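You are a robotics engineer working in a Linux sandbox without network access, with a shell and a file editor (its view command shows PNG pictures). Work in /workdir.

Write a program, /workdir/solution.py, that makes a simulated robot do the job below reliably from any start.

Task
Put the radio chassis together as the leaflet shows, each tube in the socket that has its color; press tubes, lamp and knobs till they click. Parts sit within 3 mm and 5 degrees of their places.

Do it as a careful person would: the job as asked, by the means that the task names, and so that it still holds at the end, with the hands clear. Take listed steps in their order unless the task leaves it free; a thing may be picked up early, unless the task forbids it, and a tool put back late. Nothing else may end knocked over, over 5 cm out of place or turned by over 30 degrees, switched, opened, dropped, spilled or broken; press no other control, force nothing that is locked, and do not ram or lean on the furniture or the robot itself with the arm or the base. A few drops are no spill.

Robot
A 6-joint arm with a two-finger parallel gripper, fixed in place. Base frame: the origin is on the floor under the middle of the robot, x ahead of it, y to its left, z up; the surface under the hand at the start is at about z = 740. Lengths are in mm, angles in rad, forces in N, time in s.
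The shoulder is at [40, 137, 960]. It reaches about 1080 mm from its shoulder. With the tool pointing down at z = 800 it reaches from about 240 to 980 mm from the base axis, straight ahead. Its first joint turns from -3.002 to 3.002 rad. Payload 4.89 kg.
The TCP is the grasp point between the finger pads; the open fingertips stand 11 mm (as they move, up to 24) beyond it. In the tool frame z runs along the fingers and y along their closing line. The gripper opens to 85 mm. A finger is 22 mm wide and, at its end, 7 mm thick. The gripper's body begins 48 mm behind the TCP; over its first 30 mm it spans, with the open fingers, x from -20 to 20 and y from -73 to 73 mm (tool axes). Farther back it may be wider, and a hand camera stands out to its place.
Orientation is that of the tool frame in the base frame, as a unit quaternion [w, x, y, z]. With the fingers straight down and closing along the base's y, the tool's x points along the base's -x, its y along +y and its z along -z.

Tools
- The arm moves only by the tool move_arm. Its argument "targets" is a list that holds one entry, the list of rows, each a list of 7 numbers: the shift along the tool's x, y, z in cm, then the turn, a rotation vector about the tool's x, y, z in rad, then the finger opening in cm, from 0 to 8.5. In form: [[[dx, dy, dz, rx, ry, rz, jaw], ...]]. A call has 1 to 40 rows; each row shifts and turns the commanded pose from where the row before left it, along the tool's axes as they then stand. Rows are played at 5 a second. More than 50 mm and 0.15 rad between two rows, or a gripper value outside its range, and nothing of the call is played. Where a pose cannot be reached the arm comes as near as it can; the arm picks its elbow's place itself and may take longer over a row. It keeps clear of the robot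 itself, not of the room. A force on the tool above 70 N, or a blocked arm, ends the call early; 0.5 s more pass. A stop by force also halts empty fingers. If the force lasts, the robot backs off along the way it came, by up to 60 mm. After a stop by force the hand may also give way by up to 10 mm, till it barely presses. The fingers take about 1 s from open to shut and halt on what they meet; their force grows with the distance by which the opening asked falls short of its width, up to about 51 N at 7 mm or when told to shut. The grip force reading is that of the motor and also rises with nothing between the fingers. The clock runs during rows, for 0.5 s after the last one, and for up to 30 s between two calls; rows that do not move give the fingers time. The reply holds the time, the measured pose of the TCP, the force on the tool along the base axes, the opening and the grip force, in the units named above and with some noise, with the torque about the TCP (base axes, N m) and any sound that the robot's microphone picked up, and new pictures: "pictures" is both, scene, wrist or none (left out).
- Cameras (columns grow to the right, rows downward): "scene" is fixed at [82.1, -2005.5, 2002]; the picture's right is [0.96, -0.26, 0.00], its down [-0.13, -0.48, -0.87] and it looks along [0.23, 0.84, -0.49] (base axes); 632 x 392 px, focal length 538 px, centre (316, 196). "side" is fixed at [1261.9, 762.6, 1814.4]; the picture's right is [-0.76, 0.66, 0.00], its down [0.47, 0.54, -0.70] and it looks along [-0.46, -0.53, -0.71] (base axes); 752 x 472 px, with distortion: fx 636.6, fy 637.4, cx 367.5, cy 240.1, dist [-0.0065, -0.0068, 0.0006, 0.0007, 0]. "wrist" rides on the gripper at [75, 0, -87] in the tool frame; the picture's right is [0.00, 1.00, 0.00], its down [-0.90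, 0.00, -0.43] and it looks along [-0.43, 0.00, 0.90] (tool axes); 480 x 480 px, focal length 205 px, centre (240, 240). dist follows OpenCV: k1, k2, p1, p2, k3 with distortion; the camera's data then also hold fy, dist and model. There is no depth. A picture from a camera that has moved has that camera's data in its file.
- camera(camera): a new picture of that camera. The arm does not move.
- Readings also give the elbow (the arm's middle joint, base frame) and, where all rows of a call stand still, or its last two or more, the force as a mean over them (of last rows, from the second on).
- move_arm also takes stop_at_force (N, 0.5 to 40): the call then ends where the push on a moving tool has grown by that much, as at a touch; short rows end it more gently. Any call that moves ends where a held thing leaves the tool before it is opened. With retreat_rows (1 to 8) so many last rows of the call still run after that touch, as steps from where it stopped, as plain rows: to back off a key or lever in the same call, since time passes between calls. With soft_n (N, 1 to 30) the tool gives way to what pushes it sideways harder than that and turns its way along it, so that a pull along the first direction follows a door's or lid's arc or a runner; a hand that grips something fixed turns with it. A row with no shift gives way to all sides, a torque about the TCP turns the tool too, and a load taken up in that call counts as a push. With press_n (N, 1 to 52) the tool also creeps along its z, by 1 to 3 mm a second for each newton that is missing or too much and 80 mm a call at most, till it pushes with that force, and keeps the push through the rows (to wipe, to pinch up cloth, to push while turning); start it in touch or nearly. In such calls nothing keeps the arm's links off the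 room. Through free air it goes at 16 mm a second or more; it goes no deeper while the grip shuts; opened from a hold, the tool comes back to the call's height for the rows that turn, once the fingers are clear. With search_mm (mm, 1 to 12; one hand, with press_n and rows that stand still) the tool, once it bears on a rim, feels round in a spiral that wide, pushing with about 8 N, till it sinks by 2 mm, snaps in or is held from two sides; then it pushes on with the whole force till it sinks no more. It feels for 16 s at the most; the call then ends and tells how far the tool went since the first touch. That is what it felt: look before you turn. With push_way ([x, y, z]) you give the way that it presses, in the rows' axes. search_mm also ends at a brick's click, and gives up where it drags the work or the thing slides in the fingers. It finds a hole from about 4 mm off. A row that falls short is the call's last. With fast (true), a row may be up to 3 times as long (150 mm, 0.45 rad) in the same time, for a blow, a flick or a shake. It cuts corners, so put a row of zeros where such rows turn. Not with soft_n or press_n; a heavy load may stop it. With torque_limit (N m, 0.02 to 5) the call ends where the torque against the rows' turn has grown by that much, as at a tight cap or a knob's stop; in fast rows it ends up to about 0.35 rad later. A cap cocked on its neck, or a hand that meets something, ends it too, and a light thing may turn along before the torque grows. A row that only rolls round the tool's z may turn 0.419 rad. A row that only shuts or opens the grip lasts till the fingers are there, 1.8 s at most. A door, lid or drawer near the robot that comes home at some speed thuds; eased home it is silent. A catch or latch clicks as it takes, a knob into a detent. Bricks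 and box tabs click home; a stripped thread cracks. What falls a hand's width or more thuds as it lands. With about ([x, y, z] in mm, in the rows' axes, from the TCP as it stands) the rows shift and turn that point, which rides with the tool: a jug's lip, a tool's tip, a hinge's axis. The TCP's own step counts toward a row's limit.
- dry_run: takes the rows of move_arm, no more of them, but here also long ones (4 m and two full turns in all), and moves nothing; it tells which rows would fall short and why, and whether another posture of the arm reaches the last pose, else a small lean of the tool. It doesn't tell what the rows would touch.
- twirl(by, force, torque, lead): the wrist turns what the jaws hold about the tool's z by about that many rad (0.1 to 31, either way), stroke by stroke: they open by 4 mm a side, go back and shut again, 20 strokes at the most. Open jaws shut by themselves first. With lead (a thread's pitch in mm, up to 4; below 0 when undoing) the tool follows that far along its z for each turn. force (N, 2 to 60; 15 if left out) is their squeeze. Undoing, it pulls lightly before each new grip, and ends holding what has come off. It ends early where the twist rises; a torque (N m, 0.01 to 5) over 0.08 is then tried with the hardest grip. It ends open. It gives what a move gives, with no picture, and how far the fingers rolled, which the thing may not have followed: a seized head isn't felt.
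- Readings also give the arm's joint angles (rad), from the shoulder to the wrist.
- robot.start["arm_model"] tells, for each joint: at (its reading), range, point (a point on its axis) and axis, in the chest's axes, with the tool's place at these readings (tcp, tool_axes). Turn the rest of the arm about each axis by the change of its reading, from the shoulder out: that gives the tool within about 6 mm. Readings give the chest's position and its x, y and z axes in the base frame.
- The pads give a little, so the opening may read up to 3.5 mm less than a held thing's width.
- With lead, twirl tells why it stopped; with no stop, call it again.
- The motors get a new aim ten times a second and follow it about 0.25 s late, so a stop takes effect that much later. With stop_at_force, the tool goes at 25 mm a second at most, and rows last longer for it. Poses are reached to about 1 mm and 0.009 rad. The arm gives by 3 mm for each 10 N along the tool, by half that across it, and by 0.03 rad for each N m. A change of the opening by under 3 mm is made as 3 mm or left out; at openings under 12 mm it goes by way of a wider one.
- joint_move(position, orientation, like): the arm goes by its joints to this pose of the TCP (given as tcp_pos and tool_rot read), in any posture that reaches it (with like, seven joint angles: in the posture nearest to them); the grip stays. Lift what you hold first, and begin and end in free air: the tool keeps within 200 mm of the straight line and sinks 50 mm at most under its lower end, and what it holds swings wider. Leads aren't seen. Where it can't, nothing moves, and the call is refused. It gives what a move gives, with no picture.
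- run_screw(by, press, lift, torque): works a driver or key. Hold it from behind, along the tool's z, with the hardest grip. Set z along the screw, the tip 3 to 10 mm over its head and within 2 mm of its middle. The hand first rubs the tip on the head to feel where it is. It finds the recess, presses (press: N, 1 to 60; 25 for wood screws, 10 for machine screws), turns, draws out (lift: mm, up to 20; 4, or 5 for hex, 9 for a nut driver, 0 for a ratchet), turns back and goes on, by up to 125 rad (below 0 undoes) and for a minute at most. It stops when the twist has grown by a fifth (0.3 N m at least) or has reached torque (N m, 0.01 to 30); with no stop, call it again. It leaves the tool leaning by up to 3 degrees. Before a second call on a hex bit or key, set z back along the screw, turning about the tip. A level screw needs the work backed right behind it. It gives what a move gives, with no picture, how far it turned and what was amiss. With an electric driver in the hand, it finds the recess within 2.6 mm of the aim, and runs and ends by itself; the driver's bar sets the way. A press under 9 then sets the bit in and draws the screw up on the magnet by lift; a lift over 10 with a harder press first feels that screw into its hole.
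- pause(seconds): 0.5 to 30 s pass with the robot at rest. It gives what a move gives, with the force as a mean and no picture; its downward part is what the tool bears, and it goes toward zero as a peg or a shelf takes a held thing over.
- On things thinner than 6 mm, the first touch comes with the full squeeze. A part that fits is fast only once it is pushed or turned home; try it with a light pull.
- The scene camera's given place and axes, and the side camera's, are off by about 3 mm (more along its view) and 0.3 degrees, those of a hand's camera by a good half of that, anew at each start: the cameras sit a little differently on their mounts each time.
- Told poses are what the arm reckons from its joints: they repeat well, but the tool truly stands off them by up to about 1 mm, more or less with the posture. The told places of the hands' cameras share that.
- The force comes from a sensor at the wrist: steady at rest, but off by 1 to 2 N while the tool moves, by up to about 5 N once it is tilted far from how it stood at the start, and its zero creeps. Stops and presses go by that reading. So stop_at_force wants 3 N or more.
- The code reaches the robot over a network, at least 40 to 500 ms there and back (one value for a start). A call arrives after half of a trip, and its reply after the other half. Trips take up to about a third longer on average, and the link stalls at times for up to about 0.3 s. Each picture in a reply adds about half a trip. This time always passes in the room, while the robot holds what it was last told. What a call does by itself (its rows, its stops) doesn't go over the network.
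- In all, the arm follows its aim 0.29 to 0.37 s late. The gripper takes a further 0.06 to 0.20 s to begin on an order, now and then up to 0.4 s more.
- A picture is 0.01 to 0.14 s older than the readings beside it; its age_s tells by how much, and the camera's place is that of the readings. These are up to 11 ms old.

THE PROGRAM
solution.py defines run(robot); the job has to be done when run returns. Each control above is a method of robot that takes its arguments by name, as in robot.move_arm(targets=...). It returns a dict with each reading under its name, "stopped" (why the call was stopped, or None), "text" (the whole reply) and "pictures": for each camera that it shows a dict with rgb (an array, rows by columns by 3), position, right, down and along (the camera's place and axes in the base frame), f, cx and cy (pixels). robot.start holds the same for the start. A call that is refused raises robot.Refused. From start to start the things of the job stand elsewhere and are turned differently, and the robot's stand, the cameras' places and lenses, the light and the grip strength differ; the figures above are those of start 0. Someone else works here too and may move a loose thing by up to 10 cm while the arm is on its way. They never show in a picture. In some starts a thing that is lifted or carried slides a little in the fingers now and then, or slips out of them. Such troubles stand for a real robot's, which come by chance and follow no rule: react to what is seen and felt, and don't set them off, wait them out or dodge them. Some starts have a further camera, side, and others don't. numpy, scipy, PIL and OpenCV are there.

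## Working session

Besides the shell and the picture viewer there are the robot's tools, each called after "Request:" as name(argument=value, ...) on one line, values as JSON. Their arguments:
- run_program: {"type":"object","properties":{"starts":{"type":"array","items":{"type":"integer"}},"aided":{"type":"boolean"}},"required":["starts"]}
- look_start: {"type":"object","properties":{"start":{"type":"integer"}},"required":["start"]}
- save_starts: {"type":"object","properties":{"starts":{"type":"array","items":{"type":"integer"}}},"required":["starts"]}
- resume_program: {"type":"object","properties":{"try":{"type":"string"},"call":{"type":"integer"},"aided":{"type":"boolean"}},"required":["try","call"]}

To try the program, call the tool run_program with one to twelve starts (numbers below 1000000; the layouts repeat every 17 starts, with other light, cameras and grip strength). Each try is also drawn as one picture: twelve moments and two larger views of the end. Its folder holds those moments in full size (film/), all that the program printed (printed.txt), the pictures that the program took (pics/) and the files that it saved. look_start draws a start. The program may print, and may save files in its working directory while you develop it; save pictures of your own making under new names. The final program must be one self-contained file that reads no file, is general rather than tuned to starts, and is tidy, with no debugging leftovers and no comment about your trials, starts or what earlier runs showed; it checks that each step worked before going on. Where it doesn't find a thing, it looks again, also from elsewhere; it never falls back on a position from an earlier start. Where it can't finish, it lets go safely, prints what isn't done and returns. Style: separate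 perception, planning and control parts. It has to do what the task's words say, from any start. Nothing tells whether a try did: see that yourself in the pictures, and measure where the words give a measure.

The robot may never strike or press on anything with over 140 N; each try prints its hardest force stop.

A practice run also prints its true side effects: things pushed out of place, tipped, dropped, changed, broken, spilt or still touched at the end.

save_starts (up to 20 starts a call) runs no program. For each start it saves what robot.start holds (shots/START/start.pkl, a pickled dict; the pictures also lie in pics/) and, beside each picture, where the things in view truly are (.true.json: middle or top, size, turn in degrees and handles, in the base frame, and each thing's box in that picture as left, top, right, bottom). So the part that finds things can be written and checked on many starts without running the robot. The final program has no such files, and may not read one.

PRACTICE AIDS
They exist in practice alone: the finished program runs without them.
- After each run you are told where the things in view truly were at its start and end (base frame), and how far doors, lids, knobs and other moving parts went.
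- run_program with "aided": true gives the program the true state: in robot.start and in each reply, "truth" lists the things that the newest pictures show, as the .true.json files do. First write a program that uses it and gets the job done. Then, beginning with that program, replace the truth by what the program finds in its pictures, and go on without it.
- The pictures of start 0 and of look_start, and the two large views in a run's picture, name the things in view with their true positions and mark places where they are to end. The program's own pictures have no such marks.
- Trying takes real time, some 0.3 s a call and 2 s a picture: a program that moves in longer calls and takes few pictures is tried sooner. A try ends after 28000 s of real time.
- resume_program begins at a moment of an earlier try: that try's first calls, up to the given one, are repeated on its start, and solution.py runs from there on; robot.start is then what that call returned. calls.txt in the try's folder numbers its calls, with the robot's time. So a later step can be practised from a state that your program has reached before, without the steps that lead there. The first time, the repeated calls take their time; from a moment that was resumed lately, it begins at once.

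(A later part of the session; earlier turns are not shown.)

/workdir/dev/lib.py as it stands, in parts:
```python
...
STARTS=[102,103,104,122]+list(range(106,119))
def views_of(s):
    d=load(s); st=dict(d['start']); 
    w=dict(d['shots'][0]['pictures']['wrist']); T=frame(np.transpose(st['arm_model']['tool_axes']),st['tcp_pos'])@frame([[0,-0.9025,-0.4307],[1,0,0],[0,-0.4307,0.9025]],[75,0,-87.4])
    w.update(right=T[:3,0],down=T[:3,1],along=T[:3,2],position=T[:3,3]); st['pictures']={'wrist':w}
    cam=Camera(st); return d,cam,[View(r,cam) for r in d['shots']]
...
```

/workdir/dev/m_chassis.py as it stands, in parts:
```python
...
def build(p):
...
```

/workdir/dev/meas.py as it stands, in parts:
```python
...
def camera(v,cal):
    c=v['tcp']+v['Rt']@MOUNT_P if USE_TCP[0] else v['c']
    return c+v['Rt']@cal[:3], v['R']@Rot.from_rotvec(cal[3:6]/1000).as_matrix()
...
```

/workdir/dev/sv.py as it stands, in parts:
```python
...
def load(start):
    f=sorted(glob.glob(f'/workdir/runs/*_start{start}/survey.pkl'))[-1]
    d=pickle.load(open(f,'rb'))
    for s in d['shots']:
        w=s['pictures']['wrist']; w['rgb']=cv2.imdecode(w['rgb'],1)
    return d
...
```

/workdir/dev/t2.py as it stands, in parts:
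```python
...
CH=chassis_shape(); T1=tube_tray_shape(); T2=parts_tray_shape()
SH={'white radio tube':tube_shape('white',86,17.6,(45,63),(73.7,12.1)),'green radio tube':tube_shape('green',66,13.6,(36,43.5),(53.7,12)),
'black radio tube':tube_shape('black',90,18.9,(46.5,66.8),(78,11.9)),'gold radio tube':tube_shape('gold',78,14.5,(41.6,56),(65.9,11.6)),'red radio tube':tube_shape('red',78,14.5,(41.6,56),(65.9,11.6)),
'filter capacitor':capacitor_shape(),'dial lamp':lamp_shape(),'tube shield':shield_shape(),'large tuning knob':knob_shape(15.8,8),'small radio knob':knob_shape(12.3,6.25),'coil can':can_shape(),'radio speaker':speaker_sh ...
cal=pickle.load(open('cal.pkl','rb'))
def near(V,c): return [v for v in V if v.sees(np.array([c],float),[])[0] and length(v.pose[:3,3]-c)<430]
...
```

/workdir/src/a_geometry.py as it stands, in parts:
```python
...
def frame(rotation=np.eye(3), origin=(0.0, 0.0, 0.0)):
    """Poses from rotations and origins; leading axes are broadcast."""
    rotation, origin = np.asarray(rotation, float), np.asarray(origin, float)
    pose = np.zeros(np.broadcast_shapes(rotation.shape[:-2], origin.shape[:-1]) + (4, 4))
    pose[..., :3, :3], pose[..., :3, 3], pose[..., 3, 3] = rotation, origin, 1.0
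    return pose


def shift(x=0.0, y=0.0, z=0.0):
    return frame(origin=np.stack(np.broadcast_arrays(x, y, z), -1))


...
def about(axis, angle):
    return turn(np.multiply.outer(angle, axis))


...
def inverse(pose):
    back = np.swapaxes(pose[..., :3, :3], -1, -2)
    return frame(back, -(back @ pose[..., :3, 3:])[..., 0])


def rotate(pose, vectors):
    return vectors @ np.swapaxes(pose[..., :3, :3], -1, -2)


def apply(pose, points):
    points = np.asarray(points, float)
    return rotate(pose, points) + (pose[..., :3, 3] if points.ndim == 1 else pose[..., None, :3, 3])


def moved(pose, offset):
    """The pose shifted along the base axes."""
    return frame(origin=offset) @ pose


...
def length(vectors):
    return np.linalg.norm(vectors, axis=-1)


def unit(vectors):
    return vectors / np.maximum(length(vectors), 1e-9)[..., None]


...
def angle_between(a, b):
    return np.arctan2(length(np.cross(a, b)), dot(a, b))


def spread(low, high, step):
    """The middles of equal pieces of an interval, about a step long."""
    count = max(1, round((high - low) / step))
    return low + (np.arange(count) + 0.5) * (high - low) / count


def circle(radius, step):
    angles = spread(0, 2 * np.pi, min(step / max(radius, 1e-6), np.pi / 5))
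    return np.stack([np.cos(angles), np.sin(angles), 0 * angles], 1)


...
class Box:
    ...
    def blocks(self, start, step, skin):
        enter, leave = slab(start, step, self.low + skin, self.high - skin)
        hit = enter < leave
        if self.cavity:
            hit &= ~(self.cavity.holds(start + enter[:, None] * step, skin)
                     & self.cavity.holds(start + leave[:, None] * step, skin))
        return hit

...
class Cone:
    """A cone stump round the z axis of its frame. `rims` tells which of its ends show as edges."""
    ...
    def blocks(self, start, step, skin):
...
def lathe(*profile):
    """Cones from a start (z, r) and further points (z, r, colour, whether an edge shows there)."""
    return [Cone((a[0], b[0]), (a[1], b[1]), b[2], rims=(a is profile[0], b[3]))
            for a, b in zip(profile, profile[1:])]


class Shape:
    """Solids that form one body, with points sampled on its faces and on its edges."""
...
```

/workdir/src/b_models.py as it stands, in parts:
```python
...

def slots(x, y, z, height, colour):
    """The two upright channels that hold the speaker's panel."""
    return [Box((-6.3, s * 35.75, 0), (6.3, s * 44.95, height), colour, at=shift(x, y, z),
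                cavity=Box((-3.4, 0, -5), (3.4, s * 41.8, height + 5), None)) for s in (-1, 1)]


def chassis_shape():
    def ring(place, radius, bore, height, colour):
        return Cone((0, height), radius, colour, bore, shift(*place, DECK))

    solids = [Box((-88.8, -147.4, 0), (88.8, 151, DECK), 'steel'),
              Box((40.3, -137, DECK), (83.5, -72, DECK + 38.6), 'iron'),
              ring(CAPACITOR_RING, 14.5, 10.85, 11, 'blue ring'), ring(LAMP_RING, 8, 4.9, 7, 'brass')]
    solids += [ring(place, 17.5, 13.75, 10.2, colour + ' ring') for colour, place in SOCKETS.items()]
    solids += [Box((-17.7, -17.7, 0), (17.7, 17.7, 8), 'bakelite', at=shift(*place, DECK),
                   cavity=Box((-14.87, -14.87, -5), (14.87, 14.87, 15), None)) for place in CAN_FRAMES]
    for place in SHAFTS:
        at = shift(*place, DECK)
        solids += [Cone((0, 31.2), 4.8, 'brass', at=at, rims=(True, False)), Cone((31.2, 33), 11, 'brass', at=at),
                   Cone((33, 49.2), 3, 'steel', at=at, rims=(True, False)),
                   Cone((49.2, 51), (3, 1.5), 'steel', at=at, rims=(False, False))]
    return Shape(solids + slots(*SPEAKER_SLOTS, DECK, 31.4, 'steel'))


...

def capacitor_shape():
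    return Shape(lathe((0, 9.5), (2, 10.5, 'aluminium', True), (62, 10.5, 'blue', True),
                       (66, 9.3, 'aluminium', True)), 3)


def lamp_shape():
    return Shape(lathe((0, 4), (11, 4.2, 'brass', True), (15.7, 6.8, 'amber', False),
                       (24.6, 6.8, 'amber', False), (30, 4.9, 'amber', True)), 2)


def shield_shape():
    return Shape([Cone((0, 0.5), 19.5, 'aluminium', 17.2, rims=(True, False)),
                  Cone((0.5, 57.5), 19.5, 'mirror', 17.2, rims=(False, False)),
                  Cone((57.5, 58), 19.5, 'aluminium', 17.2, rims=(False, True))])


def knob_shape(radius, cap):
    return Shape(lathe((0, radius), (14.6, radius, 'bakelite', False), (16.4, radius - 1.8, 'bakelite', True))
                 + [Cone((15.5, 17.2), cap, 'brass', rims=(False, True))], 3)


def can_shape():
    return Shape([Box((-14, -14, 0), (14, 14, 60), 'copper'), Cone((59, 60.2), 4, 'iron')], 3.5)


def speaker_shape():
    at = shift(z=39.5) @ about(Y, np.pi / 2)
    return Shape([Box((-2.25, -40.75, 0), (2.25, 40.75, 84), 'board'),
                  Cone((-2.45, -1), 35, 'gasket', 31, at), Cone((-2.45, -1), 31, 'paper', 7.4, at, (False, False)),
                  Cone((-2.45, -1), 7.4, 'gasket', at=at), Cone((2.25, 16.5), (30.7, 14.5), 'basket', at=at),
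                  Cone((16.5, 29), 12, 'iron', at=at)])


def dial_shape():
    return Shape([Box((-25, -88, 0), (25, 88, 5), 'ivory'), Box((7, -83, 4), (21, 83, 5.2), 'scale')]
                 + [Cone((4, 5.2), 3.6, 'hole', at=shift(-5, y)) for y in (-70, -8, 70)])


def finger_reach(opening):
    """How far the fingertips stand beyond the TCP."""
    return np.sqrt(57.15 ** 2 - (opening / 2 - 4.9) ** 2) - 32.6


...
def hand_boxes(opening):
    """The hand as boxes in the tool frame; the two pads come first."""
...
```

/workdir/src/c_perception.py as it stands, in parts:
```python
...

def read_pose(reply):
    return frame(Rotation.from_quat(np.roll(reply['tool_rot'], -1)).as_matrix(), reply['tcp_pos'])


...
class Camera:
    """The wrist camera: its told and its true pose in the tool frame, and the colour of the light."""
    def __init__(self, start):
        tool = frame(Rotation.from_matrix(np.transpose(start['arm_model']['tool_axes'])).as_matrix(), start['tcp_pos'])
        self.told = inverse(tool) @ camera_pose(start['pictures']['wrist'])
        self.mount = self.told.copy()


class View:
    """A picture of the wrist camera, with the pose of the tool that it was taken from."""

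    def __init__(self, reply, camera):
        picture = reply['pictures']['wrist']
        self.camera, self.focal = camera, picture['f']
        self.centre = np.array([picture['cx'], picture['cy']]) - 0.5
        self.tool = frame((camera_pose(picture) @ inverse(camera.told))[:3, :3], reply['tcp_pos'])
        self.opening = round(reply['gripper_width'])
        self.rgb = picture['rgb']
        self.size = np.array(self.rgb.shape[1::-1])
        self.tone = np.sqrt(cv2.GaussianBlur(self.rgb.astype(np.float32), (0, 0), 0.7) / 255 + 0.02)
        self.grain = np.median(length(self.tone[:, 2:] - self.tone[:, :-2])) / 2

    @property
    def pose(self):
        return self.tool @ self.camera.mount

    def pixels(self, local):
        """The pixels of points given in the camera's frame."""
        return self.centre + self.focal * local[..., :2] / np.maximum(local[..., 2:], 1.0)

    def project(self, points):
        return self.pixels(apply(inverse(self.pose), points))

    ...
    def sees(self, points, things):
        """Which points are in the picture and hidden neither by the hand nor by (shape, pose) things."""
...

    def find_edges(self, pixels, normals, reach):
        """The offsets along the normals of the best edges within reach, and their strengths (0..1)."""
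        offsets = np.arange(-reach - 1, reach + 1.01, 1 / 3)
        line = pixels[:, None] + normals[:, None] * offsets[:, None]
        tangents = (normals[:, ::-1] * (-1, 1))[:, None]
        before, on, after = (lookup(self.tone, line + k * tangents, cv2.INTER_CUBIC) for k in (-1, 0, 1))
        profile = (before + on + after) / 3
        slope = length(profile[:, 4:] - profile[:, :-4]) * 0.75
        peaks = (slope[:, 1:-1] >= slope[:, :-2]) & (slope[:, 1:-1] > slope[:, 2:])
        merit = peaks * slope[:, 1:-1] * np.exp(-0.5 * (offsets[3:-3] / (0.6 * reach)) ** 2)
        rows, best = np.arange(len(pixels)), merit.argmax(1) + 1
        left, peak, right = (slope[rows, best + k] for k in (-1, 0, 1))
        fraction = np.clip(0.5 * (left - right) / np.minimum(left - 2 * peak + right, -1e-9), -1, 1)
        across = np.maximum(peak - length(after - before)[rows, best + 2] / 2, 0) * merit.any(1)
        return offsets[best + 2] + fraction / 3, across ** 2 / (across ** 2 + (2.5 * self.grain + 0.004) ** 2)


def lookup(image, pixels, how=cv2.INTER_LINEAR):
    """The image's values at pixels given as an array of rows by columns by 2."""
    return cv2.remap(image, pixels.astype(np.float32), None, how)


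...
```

View /workdir/v.png

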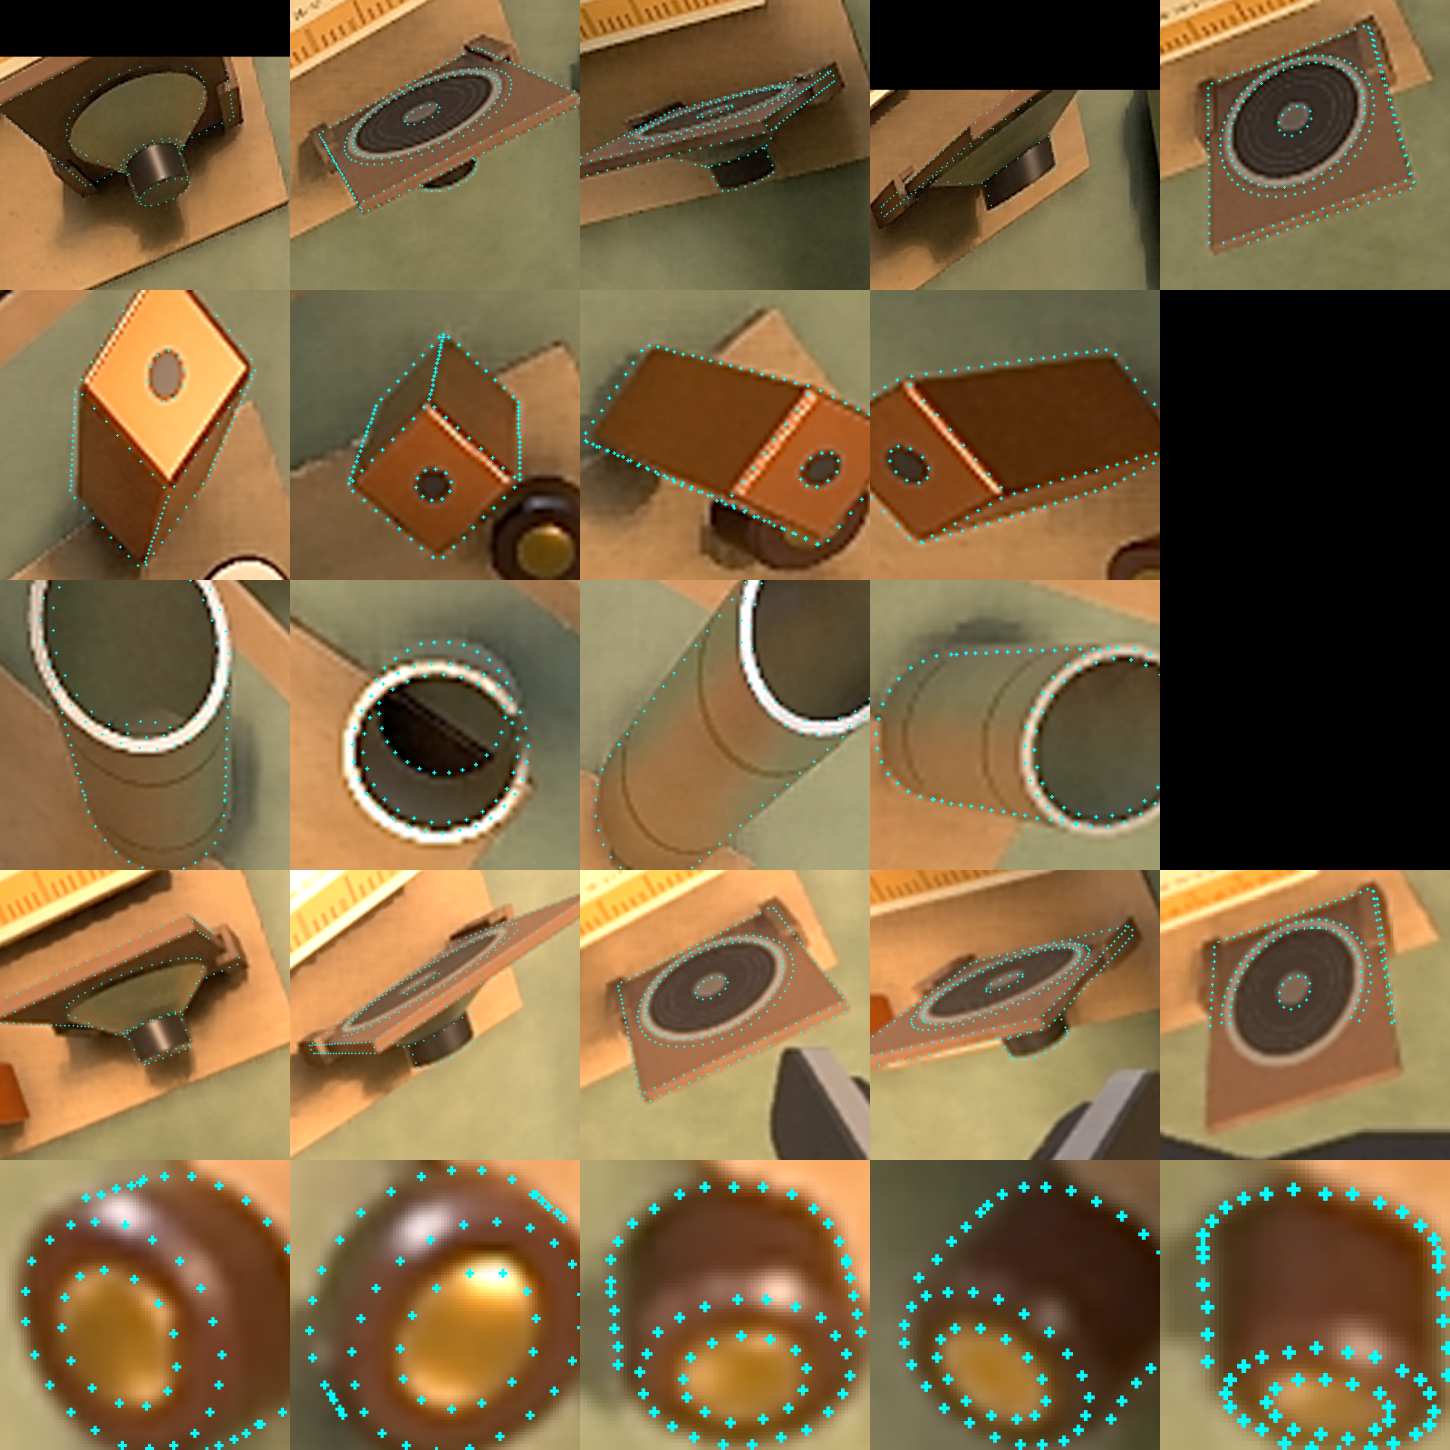

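```bash
cd /workdir/dev && cat > t4.py <<'E'
from t2 import *
L=pickle.load(open('labels.pkl','rb'))
D={}
for s in (102,103,122,106,109,111,116,117,118):
    d,cam,V=views_of(s); cam.mount=cal[s][0]; D[s]=V
cam=Camera(pickle.load(open('../shots/20/start.pkl','rb'))); V=[View(r,cam) for r in pickle.load(open('../runs/005_start20/shots.pkl','rb'))[:48]]
m=fit(CH,L[122]['chassis'],V[:18],reaches=(7,6,5,4,3,2,2),freedom=(5,5,5,.001,.001,.05),calibrate=True); D[20]=V; L[20]=L[122]
def cases(name):
    out=[]
    for s,V in D.items():
        for n,T,x in L[s]['parts']:
            if n==name:
                vs=sorted(near(V,x['centre']),key=lambda v:length(v.pose[:3,3]-x['centre']))[:10 if s==20 else 4]
                oth=[(T1,L[s]['t1']),(T2,L[s]['t2'])]+[(SH[a],b) for a,b,y in L[s]['parts'] if y is not x and length(b[:3,3]-T[:3,3])<120]
                m=fit(SH[n],T,vs,oth,reaches=(3,2,2),freedom=(2,2,2,.1,.1,.1))
                if m.support>.4: out.append([m.pose,vs,oth,3 if s==20 else 1])
    return out
def tune(name,build,par,rounds=(.8,.4,.3)):
    C=cases(name)[-9:]
    def ev(p,refit=False):
        sh=build(**p); t=0
        for c in C:
            m=fit(sh,c[0],c[1],c[2] if 'speaker' in name else (),reaches=(2,2) if refit else (1.5,),freedom=(2,2,2,.1,.1,.1)); t+=m.support*c[3]
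            if refit: c[0]=m.pose
        return t/sum(c[3] for c in C)
    print(name,'%.3f'%ev(par,True),end=' -> ')
    for h in rounds:
        for k in par:
            f=[ev({**par,k:par[k]+j*h}) for j in(-1,0,1)]; cv=f[0]-2*f[1]+f[2]
            par[k]+=h*(np.clip(.5*(f[0]-f[2])/cv,-1.3,1.3) if cv<-1e-4 else (np.argmax(f)-1)*(np.ptp(f)>.002))
        b=ev(par,True)
    print('%.3f'%b,{k:round(float(v),2) for k,v in par.items()},flush=True)
def spk(t,w,H,cz,ro,ri,rc,b0,b1,x1,m,x2):
    at = shift(z=cz) @ about(Y, np.pi / 2)
    return Shape([Box((-t, -w, 0), (t, w, H), 'board'),Cone((-t-.2, -1), ro, 'gasket', ri, at,(True,False)), Cone((-t-.2, -1), ri, 'paper', rc, at, (False, False)),
                  Cone((-t-.2, -1), rc, 'gasket', at=at,rims=(True,False)), Cone((t, x1), (b0, b1), 'basket', at=at),Cone((x1, x2), m, 'iron', at=at)])
def can(a,H,r,h): return Shape([Box((-a, -a, 0), (a, a, H), 'copper'), Cone((H-2, H+h), r, 'iron',rims=(False,True))], 3.5)
def knob(R,z1,z2,r2,cap,z3): return Shape(lathe((0, R), (z1, R, 'bakelite', False), (z2, r2, 'bakelite', False))+ [Cone((13, z3), cap, 'brass', rims=(False, True))], 3)
def lamp(r0,rb,hb,z1,z2,R,H,r3): return Shape(lathe((0, r0), (hb, rb, 'brass', True), (z1, R, 'amber', False),(z2, R, 'amber', False), (H, r3, 'amber', True)), 2)
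def capa(r0,z1,R,z2,H,r3): return Shape(lathe((0, r0), (z1, R, 'aluminium', True), (z2, R, 'blue', True),(H, r3, 'aluminium', True)), 3)
def shield(R,r,H): return Shape([Cone((0, H), R, 'aluminium', r)])
if sys.argv[1]=='0':
    tune('radio speaker',spk,dict(t=2.25,w=40.75,H=84,cz=38,ro=34,ri=30,rc=7.4,b0=30.7,b1=14.5,x1=16.5,m=12,x2=29),(1.5,1,.5,.3))
else:
    tune('coil can',can,dict(a=14,H=60,r=4,h=.3))
    tune('large tuning knob',knob,dict(R=15.8,z1=14.6,z2=16.4,r2=14,cap=8,z3=17.2))
    tune('small radio knob',knob,dict(R=12.3,z1=14.6,z2=16.4,r2=10.5,cap=6.25,z3=17.2))
    tune('dial lamp',lamp,dict(r0=4,rb=4.2,hb=11,z1=15.7,z2=24.6,R=6.8,H=30,r3=4.9))
    tune('filter capacitor',capa,dict(r0=9.5,z1=2,R=10.5,z2=62,H=66,r3=9.3))
    tune('tube shield',shield,dict(R=19.5,r=17.2,H=58))
E
(OMP_NUM_THREADS=1 python t4.py 0 & OMP_NUM_THREADS=1 python t4.py 1; wait)
```

```text
coil can 0.504 -> 0.667 {'a': 13.28, 'H': 58.94, 'r': 3.77, 'h': 1.23}
large tuning knob 0.812 -> 0.860 {'R': 15.45, 'z1': 15.21, 'z2': 17.0, 'r2': 14.0, 'cap': 7.95, 'z3': 16.4}
small radio knob 0.793 -> 0.832 {'R': 11.98, 'z1': 14.84, 'z2': 16.4, 'r2': 10.5, 'cap': 6.27, 'z3': 18.21}
dial lamp 0.554 -> 0.581 {'r0': 4.01, 'rb': 4.52, 'hb': 10.68, 'z1': 14.9, 'z2': 25.22, 'R': 6.78, 'H': 29.26, 'r3': 4.65}
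filter capacitor 0.668 -> 0.680 {'r0': 8.47, 'z1': 1.65, 'R': 10.39, 'z2': 62.0, 'H': 66.25, 'r3': 9.13}
tube shield 0.486 -> 0.739 {'R': 20.63, 'r': 18.05, 'H': 57.71}
radio speaker 0.595 -> 0.710 {'t': 2.42, 'w': 40.71, 'H': 83.82, 'cz': 36.96, 'ro': 33.01, 'ri': 28.93, 'rc': 7.3, 'b0': 31.05, 'b1': 13.58, 'x1': 16.68, 'm': 12.22, 'x2': 28.23}
```

```bash
cd /workdir && python - <<'E'
import re
s=open('src/b_models.py').read()
a=s.index('def capacitor_shape'); b=s.index('def dial_shape')
s=s[:a]+'''def capacitor_shape():
    return Shape(lathe((0, 8.8), (1.8, 10.4, 'aluminium', True), (62, 10.4, 'blue', True),
                       (66, 9.2, 'aluminium', True)), 3)


def lamp_shape():
    return Shape(lathe((0, 4.1), (10.8, 4.5, 'brass', True), (15, 6.8, 'amber', False),
                       (25, 6.8, 'amber', False), (29.5, 4.7, 'amber', True)), 2)


def shield_shape():
    return Shape([Cone((0, 1), 20.55, 'rim', 18.05, rims=(True, False)),
                  Cone((1, 57), 20.55, 'mirror', 18.05, rims=(False, False)),
                  Cone((57, 58), 20.55, 'rim', 18.05, rims=(False, True))])


def knob_shape(radius, cap):
    return Shape(lathe((0, radius), (15, radius, 'bakelite', False), (16.6, radius - 1.5, 'bakelite', False))
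                 + [Cone((15.5, 17.2), cap, 'brass', rims=(False, True))], 3)


def can_shape():
    return Shape([Box((-13.3, -13.3, 0.6), (13.3, 13.3, 59.4), 'copper'),
                  Cone((58.5, 60.4), 3.8, 'hole', rims=(False, True))], 3.5)


def speaker_shape():
    at, face = shift(z=37) @ about(Y, np.pi / 2), (True, False)
    return Shape([Box((-2.4, -40.75, 0), (2.4, 40.75, 84), 'board'), Cone((-2.6, -1), 33, 'gasket', 29, at, face),
                  Cone((-2.6, -1), 29, 'paper', 7.3, at, (False, False)), Cone((-2.6, -1), 7.3, 'gasket', 0, at, face),
                  Cone((2.4, 16.7), (31, 13.6), 'steel', at=at), Cone((16.7, 28.3), 12.2, 'iron', at=at)])


'''+s[b:]
s=s.replace("Cone((4, 5.2), 3.6, 'hole', at=shift(-5, y))","Cone((4, 5.2), 3.6, 'hole', at=shift(-5, y), rims=(False, True))")
open('src/b_models.py','w').write(s)
E
cd dev && sed -i 's/knob_shape(15.8,8)/knob_shape(15.5,8)/; s/knob_shape(12.3,6.25)/knob_shape(12,6.25)/' t2.py && python t2.py | cut -c1-250 | tail -8 && cat > t5.py <<'E'
from t2 import *
L=pickle.load(open('labels.pkl','rb'))
def feat(rgb):
    l=np.log(cv2.GaussianBlur(rgb.astype(np.float32),(0,0),0.8)+5); return np.stack([l[...,0]-l[...,1],l[...,2]-l[...,1],l.mean(-1)],-1)
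H={}
for s in STARTS:
    d,cam,V=views_of(s); cam.mount=cal[s][0]; l=L[s]
    things=[(CH,l['chassis']),(T1,l['t1']),(T2,l['t2'])]+[(SH[n],T) for n,T,x in l['parts']]
    F=[feat(v.rgb) for v in V]; h={}
    g=np.stack(np.meshgrid(np.arange(-250,100,12),np.arange(-350,350,12),[0.]),-1).reshape(-1,3); g=apply(l['chassis'],g)
    for v,f in zip(V,F):
        ok=v.sees(g,things)
        if ok.any(): h.setdefault('table',[]).append(lookup(f,v.project(g[ok])[None])[0])
        for sh,T in things:
            if length(v.pose[:3,3]-T[:3,3])>480: continue
            k=slice(None,None,7 if sh in(CH,T1,T2) else 1)
            P=apply(T,sh.points[k]); N=rotate(T,sh.normals[k]); ok=dot(N,unit(v.pose[:3,3]-P))>.35
            ok[ok]=v.sees(P[ok],things)
            if not ok.any(): continue
            c=lookup(f,v.project(P[ok])[None])[0]; col=sh.colours[k][ok]
            for m in set(col): h.setdefault(str(m),[]).append(c[col==m])
    h={k:np.vstack(v) for k,v in h.items()}
    allp=np.vstack([f[:250:4,::4].reshape(-1,3) for f in F[:18]])
    print(s,'table',np.median(h['table'],0),'wood',np.median(h['wood'],0)-np.median(h['table'],0),'all',np.median(allp,0)-np.median(h['table'],0))
    H[s]=h; H[s]['all']=allp
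pickle.dump(H,open('colours.pkl','wb'))
for m in H[102]:
    x=np.vstack([(h[m]-np.median(h['table'],0))[np.random.randint(len(h[m]),size=500)] for h in H.values() if m in h])
    q=np.percentile(x,[16,50,84],axis=0); print(m.ljust(12),q[1],(q[2]-q[0])/2,np.corrcoef(x.T)[[0,0,1],[1,2,2]])
E
python t5.py
```

```text
111 0.50 0.57 blat 0.61 coic 0.74 coic 0.75 dial 0.56 diap 0.81 filc 0.66 golt 0.50 gret 0.69 lark 0.82 rads 0.69 redt 0.71 smak 0.80 tubs 0.74 tubs 0.77 whit 0.69
112 0.46 0.54 blat 0.52 coic 0.68 coic 0.69 dial 0.56 diap 0.78!1.9,0 filc 0.67 golt 0.63 gret 0.49 lark 0.80 rads 0.65 redt 0.54 smak 0.78 tubs 0.63 tubs 0.67 whit 0.69
113 0.40 0.51 blat 0.46 coic 0.66!1.7,4 coic 0.69 dial 0.50 diap 0.67!2.0,0 filc 0.54 golt 0.53!2.0,1 gret 0.47 lark 0.70!1.7,3 rads 0.62 redt 0.54 smak 0.58 smak 0.63!2.6,2 tubs 0.61 tubs 0.63 whit 0.56
114 0.45 0.51 blat 0.53 coic 0.67 coic 0.68 dial 0.55 diap 0.67 filc 0.56 golt 0.60 gret 0.59 lark 0.77 rads 0.60 redt 0.54 smak 0.75 tubs 0.59 tubs 0.69 whit 0.70
115 0.49 0.50 blat 0.55 coic 0.65 coic 0.71 dial 0.50 diap 0.73 filc 0.73 golt 0.59 gret 0.21 lark 0.66!1.9,0 rads 0.61 redt 0.59 smak 0.74 tubs 0.58 tubs 0.61 whit 0.74
116 0.49 0.55 blat 0.56 coic 0.67 coic 0.68 dial 0.60 diap 0.83 filc 0.68 golt 0.70 gret 0.61 lark 0.79 rads 0.68 redt 0.65 smak 0.85 tubs 0.72 tubs 0.75 whit 0.70
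117 0.46 0.55 blat 0.57 coic 0.69 coic 0.73 dial 0.61 diap 0.78 filc 0.74 golt 0.15!2.2,6 gret 0.54 lark 0.89 rads 0.65 redt 0.64 smak 0.79 smak 0.83 tubs 0.72 tubs 0.76 whit 0.69
118 0.21 0.63 blat 0.59 coic 0.67 coic 0.77 dial 0.37!2.4,1 diap 0.80 filc 0.63 golt 0.68 gret 0.50!1.8,1 lark 0.84 rads 0.70 redt 0.66 smak 0.78 tubs 0.70 tubs 0.71 whit 0.61!2.3,0
102 table [ 0.06 -0.41  4.33] wood [ 0.33 -0.14 -0.03] all [ 0.03  0.02 -0.02]
103 table [ 0.04 -0.38  4.33] wood [ 0.33 -0.16 -0.02] all [ 0.04  0.01 -0.04]
104 table [ 0.09 -0.43  4.04] wood [ 0.34 -0.17 -0.05] all [ 0.04  0.01 -0.04]
122 table [ 0.07 -0.4   4.24] wood [ 0.33 -0.16  0.  ] all [ 0.04  0.01 -0.01]
106 table [ 0.12 -0.45  4.67] wood [ 0.32 -0.15 -0.  ] all [ 0.04  0.02 -0.01]
107 table [ 0.07 -0.42  4.48] wood [ 0.32 -0.14 -0.01] all [ 0.07  0.03 -0.04]
108 table [ 0.06 -0.42  4.32] wood [ 0.33 -0.14 -0.04] all [ 0.06  0.02 -0.04]
109 table [ 0.07 -0.38  4.37] wood [ 0.33 -0.15 -0.06] all [ 0.06  0.01 -0.02]
110 table [ 0.19 -0.51  4.35] wood [ 0.32 -0.14 -0.02] all [ 0.06  0.02 -0.06]
111 table [ 0.09 -0.42  4.61] wood [ 0.32 -0.14 -0.  ] all [ 0.08  0.03 -0.04]
112 table [ 0.08 -0.45  4.31] wood [ 0.33 -0.14 -0.02] all [ 0.05  0.02 -0.01]
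113 table [ 0.06 -0.44  4.23] wood [ 0.33 -0.16 -0.01] all [ 0.04  0.01 -0.02]
114 table [ 0.08 -0.41  4.42] wood [ 0.33 -0.15 -0.05] all [ 0.06  0.02 -0.04]
115 table [ 0.12 -0.42  4.38] wood [ 0.32 -0.14  0.01] all [ 0.07  0.02 -0.01]
116 table [ 0.07 -0.42  4.19] wood [ 0.33 -0.14 -0.05] all [ 0.03  0.02 -0.04]
117 table [ 0.06 -0.38  4.53] wood [ 0.32 -0.15 -0.04] all [ 0.04  0.01 -0.04]
118 table [ 0.11 -0.45  4.42] wood [ 0.32 -0.14 -0.03] all [ 0.06  0.03 -0.  ]
table        [-0.  0.  0.] [0.02 0.04 0.22] [-0.54  0.15  0.11]
wood         [ 0.33 -0.15 -0.03] [0.04 0.05 0.35] [-0.59  0.02  0.35]
dark wood    [ 0.38 -0.13 -0.23] [0.03 0.06 0.35] [-0.54 -0.32  0.32]
rim          [0.12 0.13 0.04] [0.08 0.11 0.43] [-0.76 -0.41  0.71]
mirror       [ 0.21 -0.07 -0.37] [0.15 0.13 0.26] [-0.69 -0.    0.16]
aluminium    [0.11 0.16 0.24] [0.04 0.06 0.34] [-0.74 -0.42  0.56]
blue         [-0.14  0.58 -0.84] [0.25 0.32 0.31] [-0.87  0.11 -0.13]
bakelite     [ 0.41 -0.12 -1.07] [0.16 0.19 0.51] [-0.26 -0.43  0.14]
getter       [ 0.09  0.19 -0.44] [0.05 0.1  0.33] [-0.27 -0.05  0.5 ]
red          [ 1.07 -0.11 -0.76] [0.28 0.18 0.35] [-0.17 -0.16  0.64]
brass        [ 0.33 -0.54 -0.53] [0.08 0.27 0.45] [-0.66 -0.58  0.56]
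green        [-0.42 -0.29 -0.66] [0.25 0.11 0.35] [ 0.08 -0.32  0.52]
white        [0.11 0.18 0.32] [0.04 0.09 0.39] [-0.68 -0.24  0.27]
amber        [ 0.54 -0.67 -0.15] [0.08 0.3  0.4 ] [-0.81 -0.26  0.42]
steel        [ 0.14  0.01 -0.09] [0.04 0.06 0.48] [-0.23  0.04  0.37]
red ring     [ 1.05  0.08 -0.84] [0.22 0.14 0.56] [ 0.05 -0.39 -0.02]
iron         [ 0.13  0.14 -1.14] [0.08 0.15 0.46] [-0.56 -0.38  0.15]
gold         [ 0.34 -0.63 -0.32] [0.06 0.22 0.4 ] [-0.72 -0.33  0.38]
green ring   [-0.52 -0.22 -1.  ] [0.18 0.1  0.51] [0.4  0.36 0.24]
gold ring    [ 0.32 -0.46 -0.44] [0.07 0.22 0.63] [-0.25 -0.62  0.32]
hole         [ 0.3  -0.18 -0.78] [0.14 0.14 0.52] [-0.52 -0.53  0.31]
copper       [ 0.68 -0.59 -0.81] [0.13 0.21 0.31] [-0.71 -0.4   0.42]
gasket       [ 0.12  0.2  -0.22] [0.02 0.03 0.21] [-0.8   0.31 -0.38]
paper        [ 0.15  0.21 -0.93] [0.03 0.05 0.13] [-0.59  0.08 -0.25]
board        [ 0.34 -0.01 -0.41] [0.05 0.08 0.25] [-0.74 -0.26  0.47]
scale        [ 0.42 -0.54  0.07] [0.05 0.17 0.25] [-0.8  -0.05  0.48]
ivory        [ 0.16 -0.    0.52] [0.03 0.05 0.22] [-0.85  0.05 -0.1 ]
white ring   [0.1  0.19 0.1 ] [0.02 0.04 0.55] [-0.85 -0.25  0.19]
blue ring    [-0.17  0.64 -0.73] [0.14 0.15 0.48] [-0.91  0.18 -0.26]
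black ring   [ 0.13  0.21 -1.39] [0.05 0.13 0.47] [-0.55  0.09 -0.35]
black        [ 0.17  0.06 -1.02] [0.17 0.18 0.29] [-0.75 -0.48  0.5 ]
all          [ 0.06  0.02 -0.02] [0.16 0.1  0.33] [-0.55 -0.15  0.1 ]
```

```bash
cd /workdir && python - <<'E'
s=open('src/b_models.py').read()
s=s.replace('''

def slots(x''','''

# log(red / green), log(blue / green) and log(brightness) of the materials, less those of the table.
GREY = np.array([0.11, 0.19])
COLOURS = {
    'wood': (0.33, -0.15, 0.0), 'dark wood': (0.38, -0.13, -0.25), 'steel': (0.14, 0.01, -0.1),
    'aluminium': (0.11, 0.16, 0.3), 'rim': (0.11, 0.14, 0.3), 'brass': (0.33, -0.55, -0.4),
    'copper': (0.68, -0.6, -0.6), 'iron': (0.13, 0.15, -1.15), 'bakelite': (0.42, -0.1, -1.15),
    'getter': (0.09, 0.2, -0.45), 'red': (1.08, -0.1, -0.7), 'green': (-0.45, -0.27, -0.65),
    'gold': (0.34, -0.66, -0.3), 'white': (0.11, 0.19, 0.35), 'black': (0.13, 0.15, -1.05),
    'blue': (-0.17, 0.64, -0.8), 'amber': (0.54, -0.72, -0.1), 'gasket': (0.12, 0.2, -0.2),
    'paper': (0.15, 0.21, -0.95), 'board': (0.34, -0.01, -0.4), 'ivory': (0.16, 0.0, 0.5),
    'scale': (0.42, -0.55, 0.05), 'hole': (0.2, 0.0, -0.8)}


def slots(x''')
s=s.replace("'blue ring'","'blue'").replace("colour + ' ring'","colour")
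s=s.replace('''def finger_reach''','''@dataclass(eq=False)
class Thing:
    """Something on the table. `rests` are the ways in which it can lie, as turns from upright."""
    name: str
    shape: Shape
    colour: str
    rests: list
    round: bool = False
    pose: np.ndarray = None


def finger_reach''')
open('src/b_models.py','w').write(s)
s=open('src/c_perception.py').read()
s=s.replace('''        self.mount = self.told.copy()

''','''        self.mount = self.told.copy()
        self.table_colour = self.likeness = None

    def learn_light(self, views):
        """Takes the commonest colour for the table's, and rates every colour for each material."""
        colours = np.vstack([view.colours[:view.size[1] // 2:3, ::3].reshape(-1, 3) for view in views])
        self.table_colour = np.median(colours, 0)
        for width in (0.1, 0.06, 0.04, 0.04):
            self.table_colour = np.median(colours[length((colours - self.table_colour)[:, :2]) < width], 0)
        counts = np.bincount(self.colour_bin(colours), minlength=np.prod(BIN_COUNT)).reshape(BIN_COUNT)
        usual = ndimage.gaussian_filter(counts / len(colours), (0.8, 0.8, 1.2)).ravel() + 0.3 / counts.size
        bins = BIN_LOW + (np.indices(BIN_COUNT).reshape(3, -1).T + 0.5) * BIN_SIZE
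        self.likeness = {'mirror': np.zeros(len(bins), np.float32)}
        for name, mean in COLOURS.items():
            tint = np.array(mean[:2]) - GREY
            variance = np.diag([0, 0, 0.4 ** 2])
            variance[:2, :2] = np.outer(tint, tint) * 0.22 ** 2 + np.eye(2) * (0.04 + 0.03 * mean[2] ** 2) ** 2
            density = (1 + dot((bins - mean) @ np.linalg.inv(variance), bins - mean) / 6) ** -4.5
            self.likeness[name] = np.minimum(np.log(0.25 + 0.75 * density / density.sum() / usual), 3).astype(np.float32)

    def colour_bin(self, colours):
        index = ((colours - self.table_colour - BIN_LOW) / BIN_SIZE).astype(int)
        return np.ravel_multi_index(np.moveaxis(index, -1, 0), BIN_COUNT, mode='clip')

''')
s=s.replace('''

def read_pose''','''
BIN_LOW, BIN_SIZE, BIN_COUNT = np.array([-1.0, -1.4, -2.2]), np.array([0.04, 0.05, 0.25]), (68, 52, 15)
VOXEL = 2.5


def read_pose''')
s=s.replace('''        self.grain =''','''        logs = np.log(cv2.GaussianBlur(self.rgb.astype(np.float32), (0, 0), 0.8) + 5)
        self.colours = np.dstack([logs[..., 0] - logs[..., 1], logs[..., 2] - logs[..., 1], logs.mean(-1)])
        self.grain =''')
s=s.replace('''    def find_edges''','''    def colour_bins(self):
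        """The colour bin of each pixel; -1 where the hand is in the way."""
        bins = self.camera.colour_bin(self.colours).astype(np.float32)
        for box in hand_boxes(self.opening):
            corners = apply(inverse(self.camera.mount), list(product(*zip(box.low, box.high))))
            cv2.fillConvexPoly(bins, cv2.convexHull(self.pixels(corners).astype(np.int32)), -1)
        return bins

    def find_edges''')
s+='''def colour_agreement(shape, pose, views, others):
    """How well the pictures show each of a shape's materials where the pose puts it."""
    pick = slice(None, None, max(1, len(shape.points) // 400))
    points, normals = apply(pose, shape.points[pick]), rotate(pose, shape.normals[pick])
    ratings = {}
    for view in views:
        seen = dot(normals, unit(view.pose[:3, 3] - points)) > 0.35
        seen[seen] = view.sees(points[seen], [(shape, pose), *others])
        if seen.any():
            bins = view.camera.colour_bin(lookup(view.colours, view.project(points[seen])[None])[0])
            for name in set(shape.colours[pick][seen]):
                ratings.setdefault(name, []).extend(view.camera.likeness[name][bins[shape.colours[pick][seen] == name]])
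    ratings.pop('mirror', None)
    weights = [np.sqrt(len(values)) for values in ratings.values()]
    return np.average([np.mean(values) for values in ratings.values()], weights=weights) if ratings else 0.0


class ColourVolume:
    """For each material, how much each point over the table looks like it, averaged over the views."""

    def __init__(self, views, low, high, materials):
        self.low, self.index = np.array(low, float), {name: k for k, name in enumerate(materials)}
        columns, rows, levels = np.ceil((high - self.low) / VOXEL).astype(int)
        table = np.stack([views[0].camera.likeness[name] for name in materials], 1)
        self.values = np.zeros((len(materials), levels, rows, columns), np.float32)
        pictures = [(view, view.colour_bins()) for view in views]
        for level in range(levels):
            total, count = np.zeros((rows * columns, len(materials)), np.float32), np.ones(rows * columns, np.float32)
            for view, bins in pictures:
                plane = (inverse(view.pose) @ frame(np.eye(3) * VOXEL, self.low + level * VOXEL * Z))[:3, [0, 1, 3]]
                lens = np.array([[view.focal, 0, view.centre[0]], [0, view.focal, view.centre[1]], [0, 0, 1]])
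                seen = cv2.warpPerspective(bins, lens @ plane, (columns, rows), borderValue=-1,
                                           flags=cv2.INTER_NEAREST | cv2.WARP_INVERSE_MAP).ravel()
                depth = plane[2, 0] * np.arange(columns) + plane[2, 1] * np.arange(rows)[:, None] + plane[2, 2]
                inside = np.flatnonzero((seen >= 0) & (depth.ravel() > 40) & (depth.ravel() < 450))
                total[inside] += table[seen[inside].astype(int)]
                count[inside] += 1
            self.values[:, level] = (total / count[:, None]).T.reshape(-1, rows, columns)

    def probes(self, thing, rest):
        """Points of a resting thing seen from above, with materials and weights; and a halo round it."""
        shape = thing.shape
        points = apply(rest, shape.points)
        facing = rotate(rest, shape.normals)[:, 2]
        free = ~shape.blocks(shape.points + 0.5 * shape.normals, np.tile(200 * rest[2, :3], (len(points), 1)))
        probes = []
        for name in sorted(set(shape.colours) & set(self.index)):
            choice = points[(shape.colours == name) & (facing > -0.05) & free]
            if len(choice):
                weight = np.sqrt(len(choice)) * (2 if name == thing.colour else 1)
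                choice = choice[np.random.default_rng(0).permutation(len(choice))[:24]]
                probes += [(point, name, weight / len(choice)) for point in choice]
        total = sum(weight for _, _, weight in probes)
        body = points[shape.colours == thing.colour]
        body = body[body[:, 2] > body[:, 2].max() - 25]
        ways = circle(1, 0.4)
        halo = body[np.argmax(body @ ways.T + 0.01 * body[:, 2:], 0)] + 6 * ways
        return probes + [(point, thing.colour, -0.25 * total / len(halo)) for point in halo], total

    def proposals(self, thing, heights, count):
        """The likeliest poses of a thing whose lowest point is at one of these heights over the floor."""
        levels, rows, columns = self.values.shape[1:]
        found = []
        for rest in thing.rests:
            rest = moved(rest, -apply(rest, thing.shape.middle) * (1, 1, 0) - apply(rest, thing.shape.cloud)[:, 2].min() * Z)
            probes, total = self.probes(thing, rest)
            points = np.array([point for point, _, _ in probes])
            edge = int(length(points[:, :2]).max() / VOXEL) + 2
            headings = spread(0, 2 * np.pi, max(0.07, 9 / thing.shape.radius))
            for heading in [0.0] if thing.round and abs(rest[2, 2]) > 0.999 else headings:
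                for height in heights:
                    cells = np.round((apply(about(Z, heading), points) + (height - self.low[2]) * Z) / VOXEL).astype(int)
                    score = np.zeros((rows - 2 * edge, columns - 2 * edge), np.float32)
                    for (x, y, z), (_, name, weight) in zip(cells, probes):
                        layer = self.values[self.index[name], np.clip(z, 0, levels - 1)]
                        score += np.float32(weight / total) * layer[edge + y:rows - edge + y, edge + x:columns - edge + x]
                    for _ in range(4):
                        _, best, _, (x, y) = cv2.minMaxLoc(score)
                        place = shift(*self.low[:2] + (np.array([x, y]) + edge) * VOXEL, height)
                        found.append((best, place @ about(Z, heading) @ rest))
                        cv2.circle(score, (x, y), 7, -9, -1)
        found.sort(key=lambda entry: -entry[0])
        kept = []
        for score, pose in found:
            close = [other for _, other in kept if length(apply(other, thing.shape.middle) - apply(pose, thing.shape.middle)) < 15]
            if len(close) < 4 and all(length(other[:3, 2] - pose[:3, 2]) > 0.5 or
                                      (not thing.round and length(other[:3, 0] - pose[:3, 0]) > 0.5) for other in close):
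                kept.append((score, pose))
                if len(kept) == count:
                    break
        return kept


'''
open('src/c_perception.py','w').write(s)
E
cd dev && cat > t6.py <<'E'
from t2 import *
L=pickle.load(open('labels.pkl','rb'))
tl=lambda *a:[about(Y,np.radians(x)) for x in a]
TH={n:Thing(n,SH[n],n.split()[0],tl(0,89),True) for n in SH if 'radio tube' in n}
for n,c,r,ro in (('filter capacitor','blue',tl(0,90),1),('dial lamp','amber',tl(0,90),1),('tube shield','rim',tl(0,12),1),('large tuning knob','bakelite',tl(0,20),1),('small radio knob','bakelite',tl(0,20),1),('coil can','copper',tl(0,90),0),('radio speaker','board',tl(0,127),0),('dial plate','ivory',tl(0),0)): TH[n]=Thing(n,SH[n],c,r,bool(ro))
if __name__=='__main__':
 for s in STARTS[int(sys.argv[1])::2][:int(sys.argv[2])]:
    d,cam,V=views_of(s); cam.mount=cal[s][0]; l=L[s]; t=time.time()
    cam.learn_light(V[:18])
    vol=ColourVolume(V,(420,-760,740),np.array([1100,520,850]),list(COLOURS)); t1=time.time()-t
    txt=[]
    for n,th in TH.items():
        P=vol.proposals(th,(740,746) if n!='dial plate' else (758,),24)
        for nn,T,x in l['parts']:
            if nn!=n: continue
            e=[(length(apply(p,th.shape.middle)-x['centre']),np.degrees(angle_between(p[:3,2],T[:3,2]))) for _,p in P]
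            k=[i for i,(a,b) in enumerate(e) if a<8 and (b<25 or 'can' in n and b>155)]
            txt.append(f"{n.split()[0][:3]}{n.split()[-1][:1]}:"+(f"{k[0]}" if k else "NONE(%d,%d)"%min(e)))
    print(s,'%.0f %.0f'%(t1,time.time()-t),' '.join(txt),flush=True)
E
export OMP_NUM_THREADS=1; (python t6.py 0 9 & python t6.py 1 9; wait)
```

```text
102 3 6 whit:NONE(274,89) gret:0 blat:NONE(513,87) golt:0 redt:0 filc:0 dial:4 tubs:NONE(502,12) tubs:NONE(454,25) lark:0 smak:0 coic:4 coic:0 rads:0 diap:0
103 3 7 whit:NONE(198,84) gret:0 blat:NONE(8,0) golt:0 redt:0 filc:0 dial:2 tubs:NONE(462,11) tubs:NONE(453,12) lark:0 smak:1 coic:0 coic:4 rads:0 diap:0
122 3 6 whit:NONE(195,7) gret:0 blat:NONE(468,89) golt:0 redt:0 filc:0 dial:1 tubs:NONE(543,3) tubs:NONE(498,12) lark:0 smak:1 coic:0 coic:4 rads:0 diap:0
104 3 6 whit:14 gret:1 blat:4 golt:0 redt:0 filc:0 dial:0 tubs:NONE(540,7) tubs:NONE(524,12) lark:0 smak:2 coic:0 coic:3 rads:0 diap:0
107 3 6 whit:2 gret:0 blat:NONE(484,99) golt:1 redt:1 filc:0 dial:0 tubs:NONE(409,11) tubs:NONE(377,11) lark:0 smak:3 smak:1 coic:8 coic:0 rads:0 diap:0
106 3 6 whit:19 gret:0 blat:NONE(516,0) golt:0 redt:1 filc:0 dial:0 tubs:NONE(480,12) tubs:NONE(461,12) lark:0 smak:2 coic:0 coic:2 rads:0 diap:0
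109 3 6 whit:5 gret:0 blat:NONE(523,1) golt:0 redt:NONE(8,0) filc:0 dial:0 tubs:NONE(230,11) tubs:NONE(261,12) lark:0 smak:3 coic:4 coic:0 rads:0 diap:0
108 3 6 whit:NONE(364,1) gret:0 blat:NONE(524,1) golt:0 redt:1 filc:0 dial:15 tubs:NONE(609,7) tubs:NONE(518,11) lark:0 smak:1 coic:0 coic:4 rads:0 diap:0
111 3 6 whit:0 gret:0 blat:NONE(509,1) golt:0 redt:0 filc:0 dial:4 tubs:NONE(1022,11) tubs:NONE(835,11) lark:0 smak:4 coic:3 coic:0 rads:0 diap:0
110 3 6 whit:4 gret:0 blat:8 golt:0 redt:0 filc:0 dial:0 tubs:NONE(428,12) tubs:NONE(428,9) lark:0 smak:3 coic:0 coic:5 rads:0 diap:0
113 3 6 whit:NONE(347,88) gret:0 blat:NONE(470,89) golt:0 redt:0 filc:0 dial:3 tubs:NONE(555,12) tubs:NONE(527,12) lark:0 smak:3 smak:1 coic:4 coic:0 rads:0 diap:0
112 3 6 whit:NONE(287,99) gret:1 blat:NONE(504,1) golt:0 redt:1 filc:0 dial:0 tubs:NONE(579,12) tubs:NONE(455,21) lark:0 smak:2 coic:0 coic:1 rads:0 diap:0
115 3 6 whit:5 gret:NONE(2,162) blat:NONE(512,87) golt:0 redt:0 filc:0 dial:1 tubs:NONE(442,4) tubs:NONE(378,11) lark:0 smak:2 coic:6 coic:0 rads:0 diap:0
114 3 6 whit:NONE(8,5) gret:0 blat:NONE(510,88) golt:0 redt:1 filc:0 dial:0 tubs:NONE(637,9) tubs:NONE(547,15) lark:0 smak:7 coic:4 coic:0 rads:0 diap:0
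117 3 6 whit:NONE(317,87) gret:1 blat:2 golt:NONE(0,63) redt:0 filc:0 dial:1 tubs:NONE(545,18) tubs:NONE(456,12) lark:0 smak:6 smak:2 coic:0 coic:2 rads:0 diap:0
116 3 6 whit:NONE(393,88) gret:0 blat:NONE(521,87) golt:0 redt:0 filc:0 dial:0 tubs:NONE(585,11) tubs:NONE(530,12) lark:0 smak:2 coic:0 coic:4 rads:0 diap:0
118 3 6 whit:NONE(38,88) gret:1 blat:NONE(510,0) golt:0 redt:0 filc:0 dial:2 tubs:NONE(540,12) tubs:NONE(450,12) lark:0 smak:3 coic:0 coic:4 rads:0 diap:0
```

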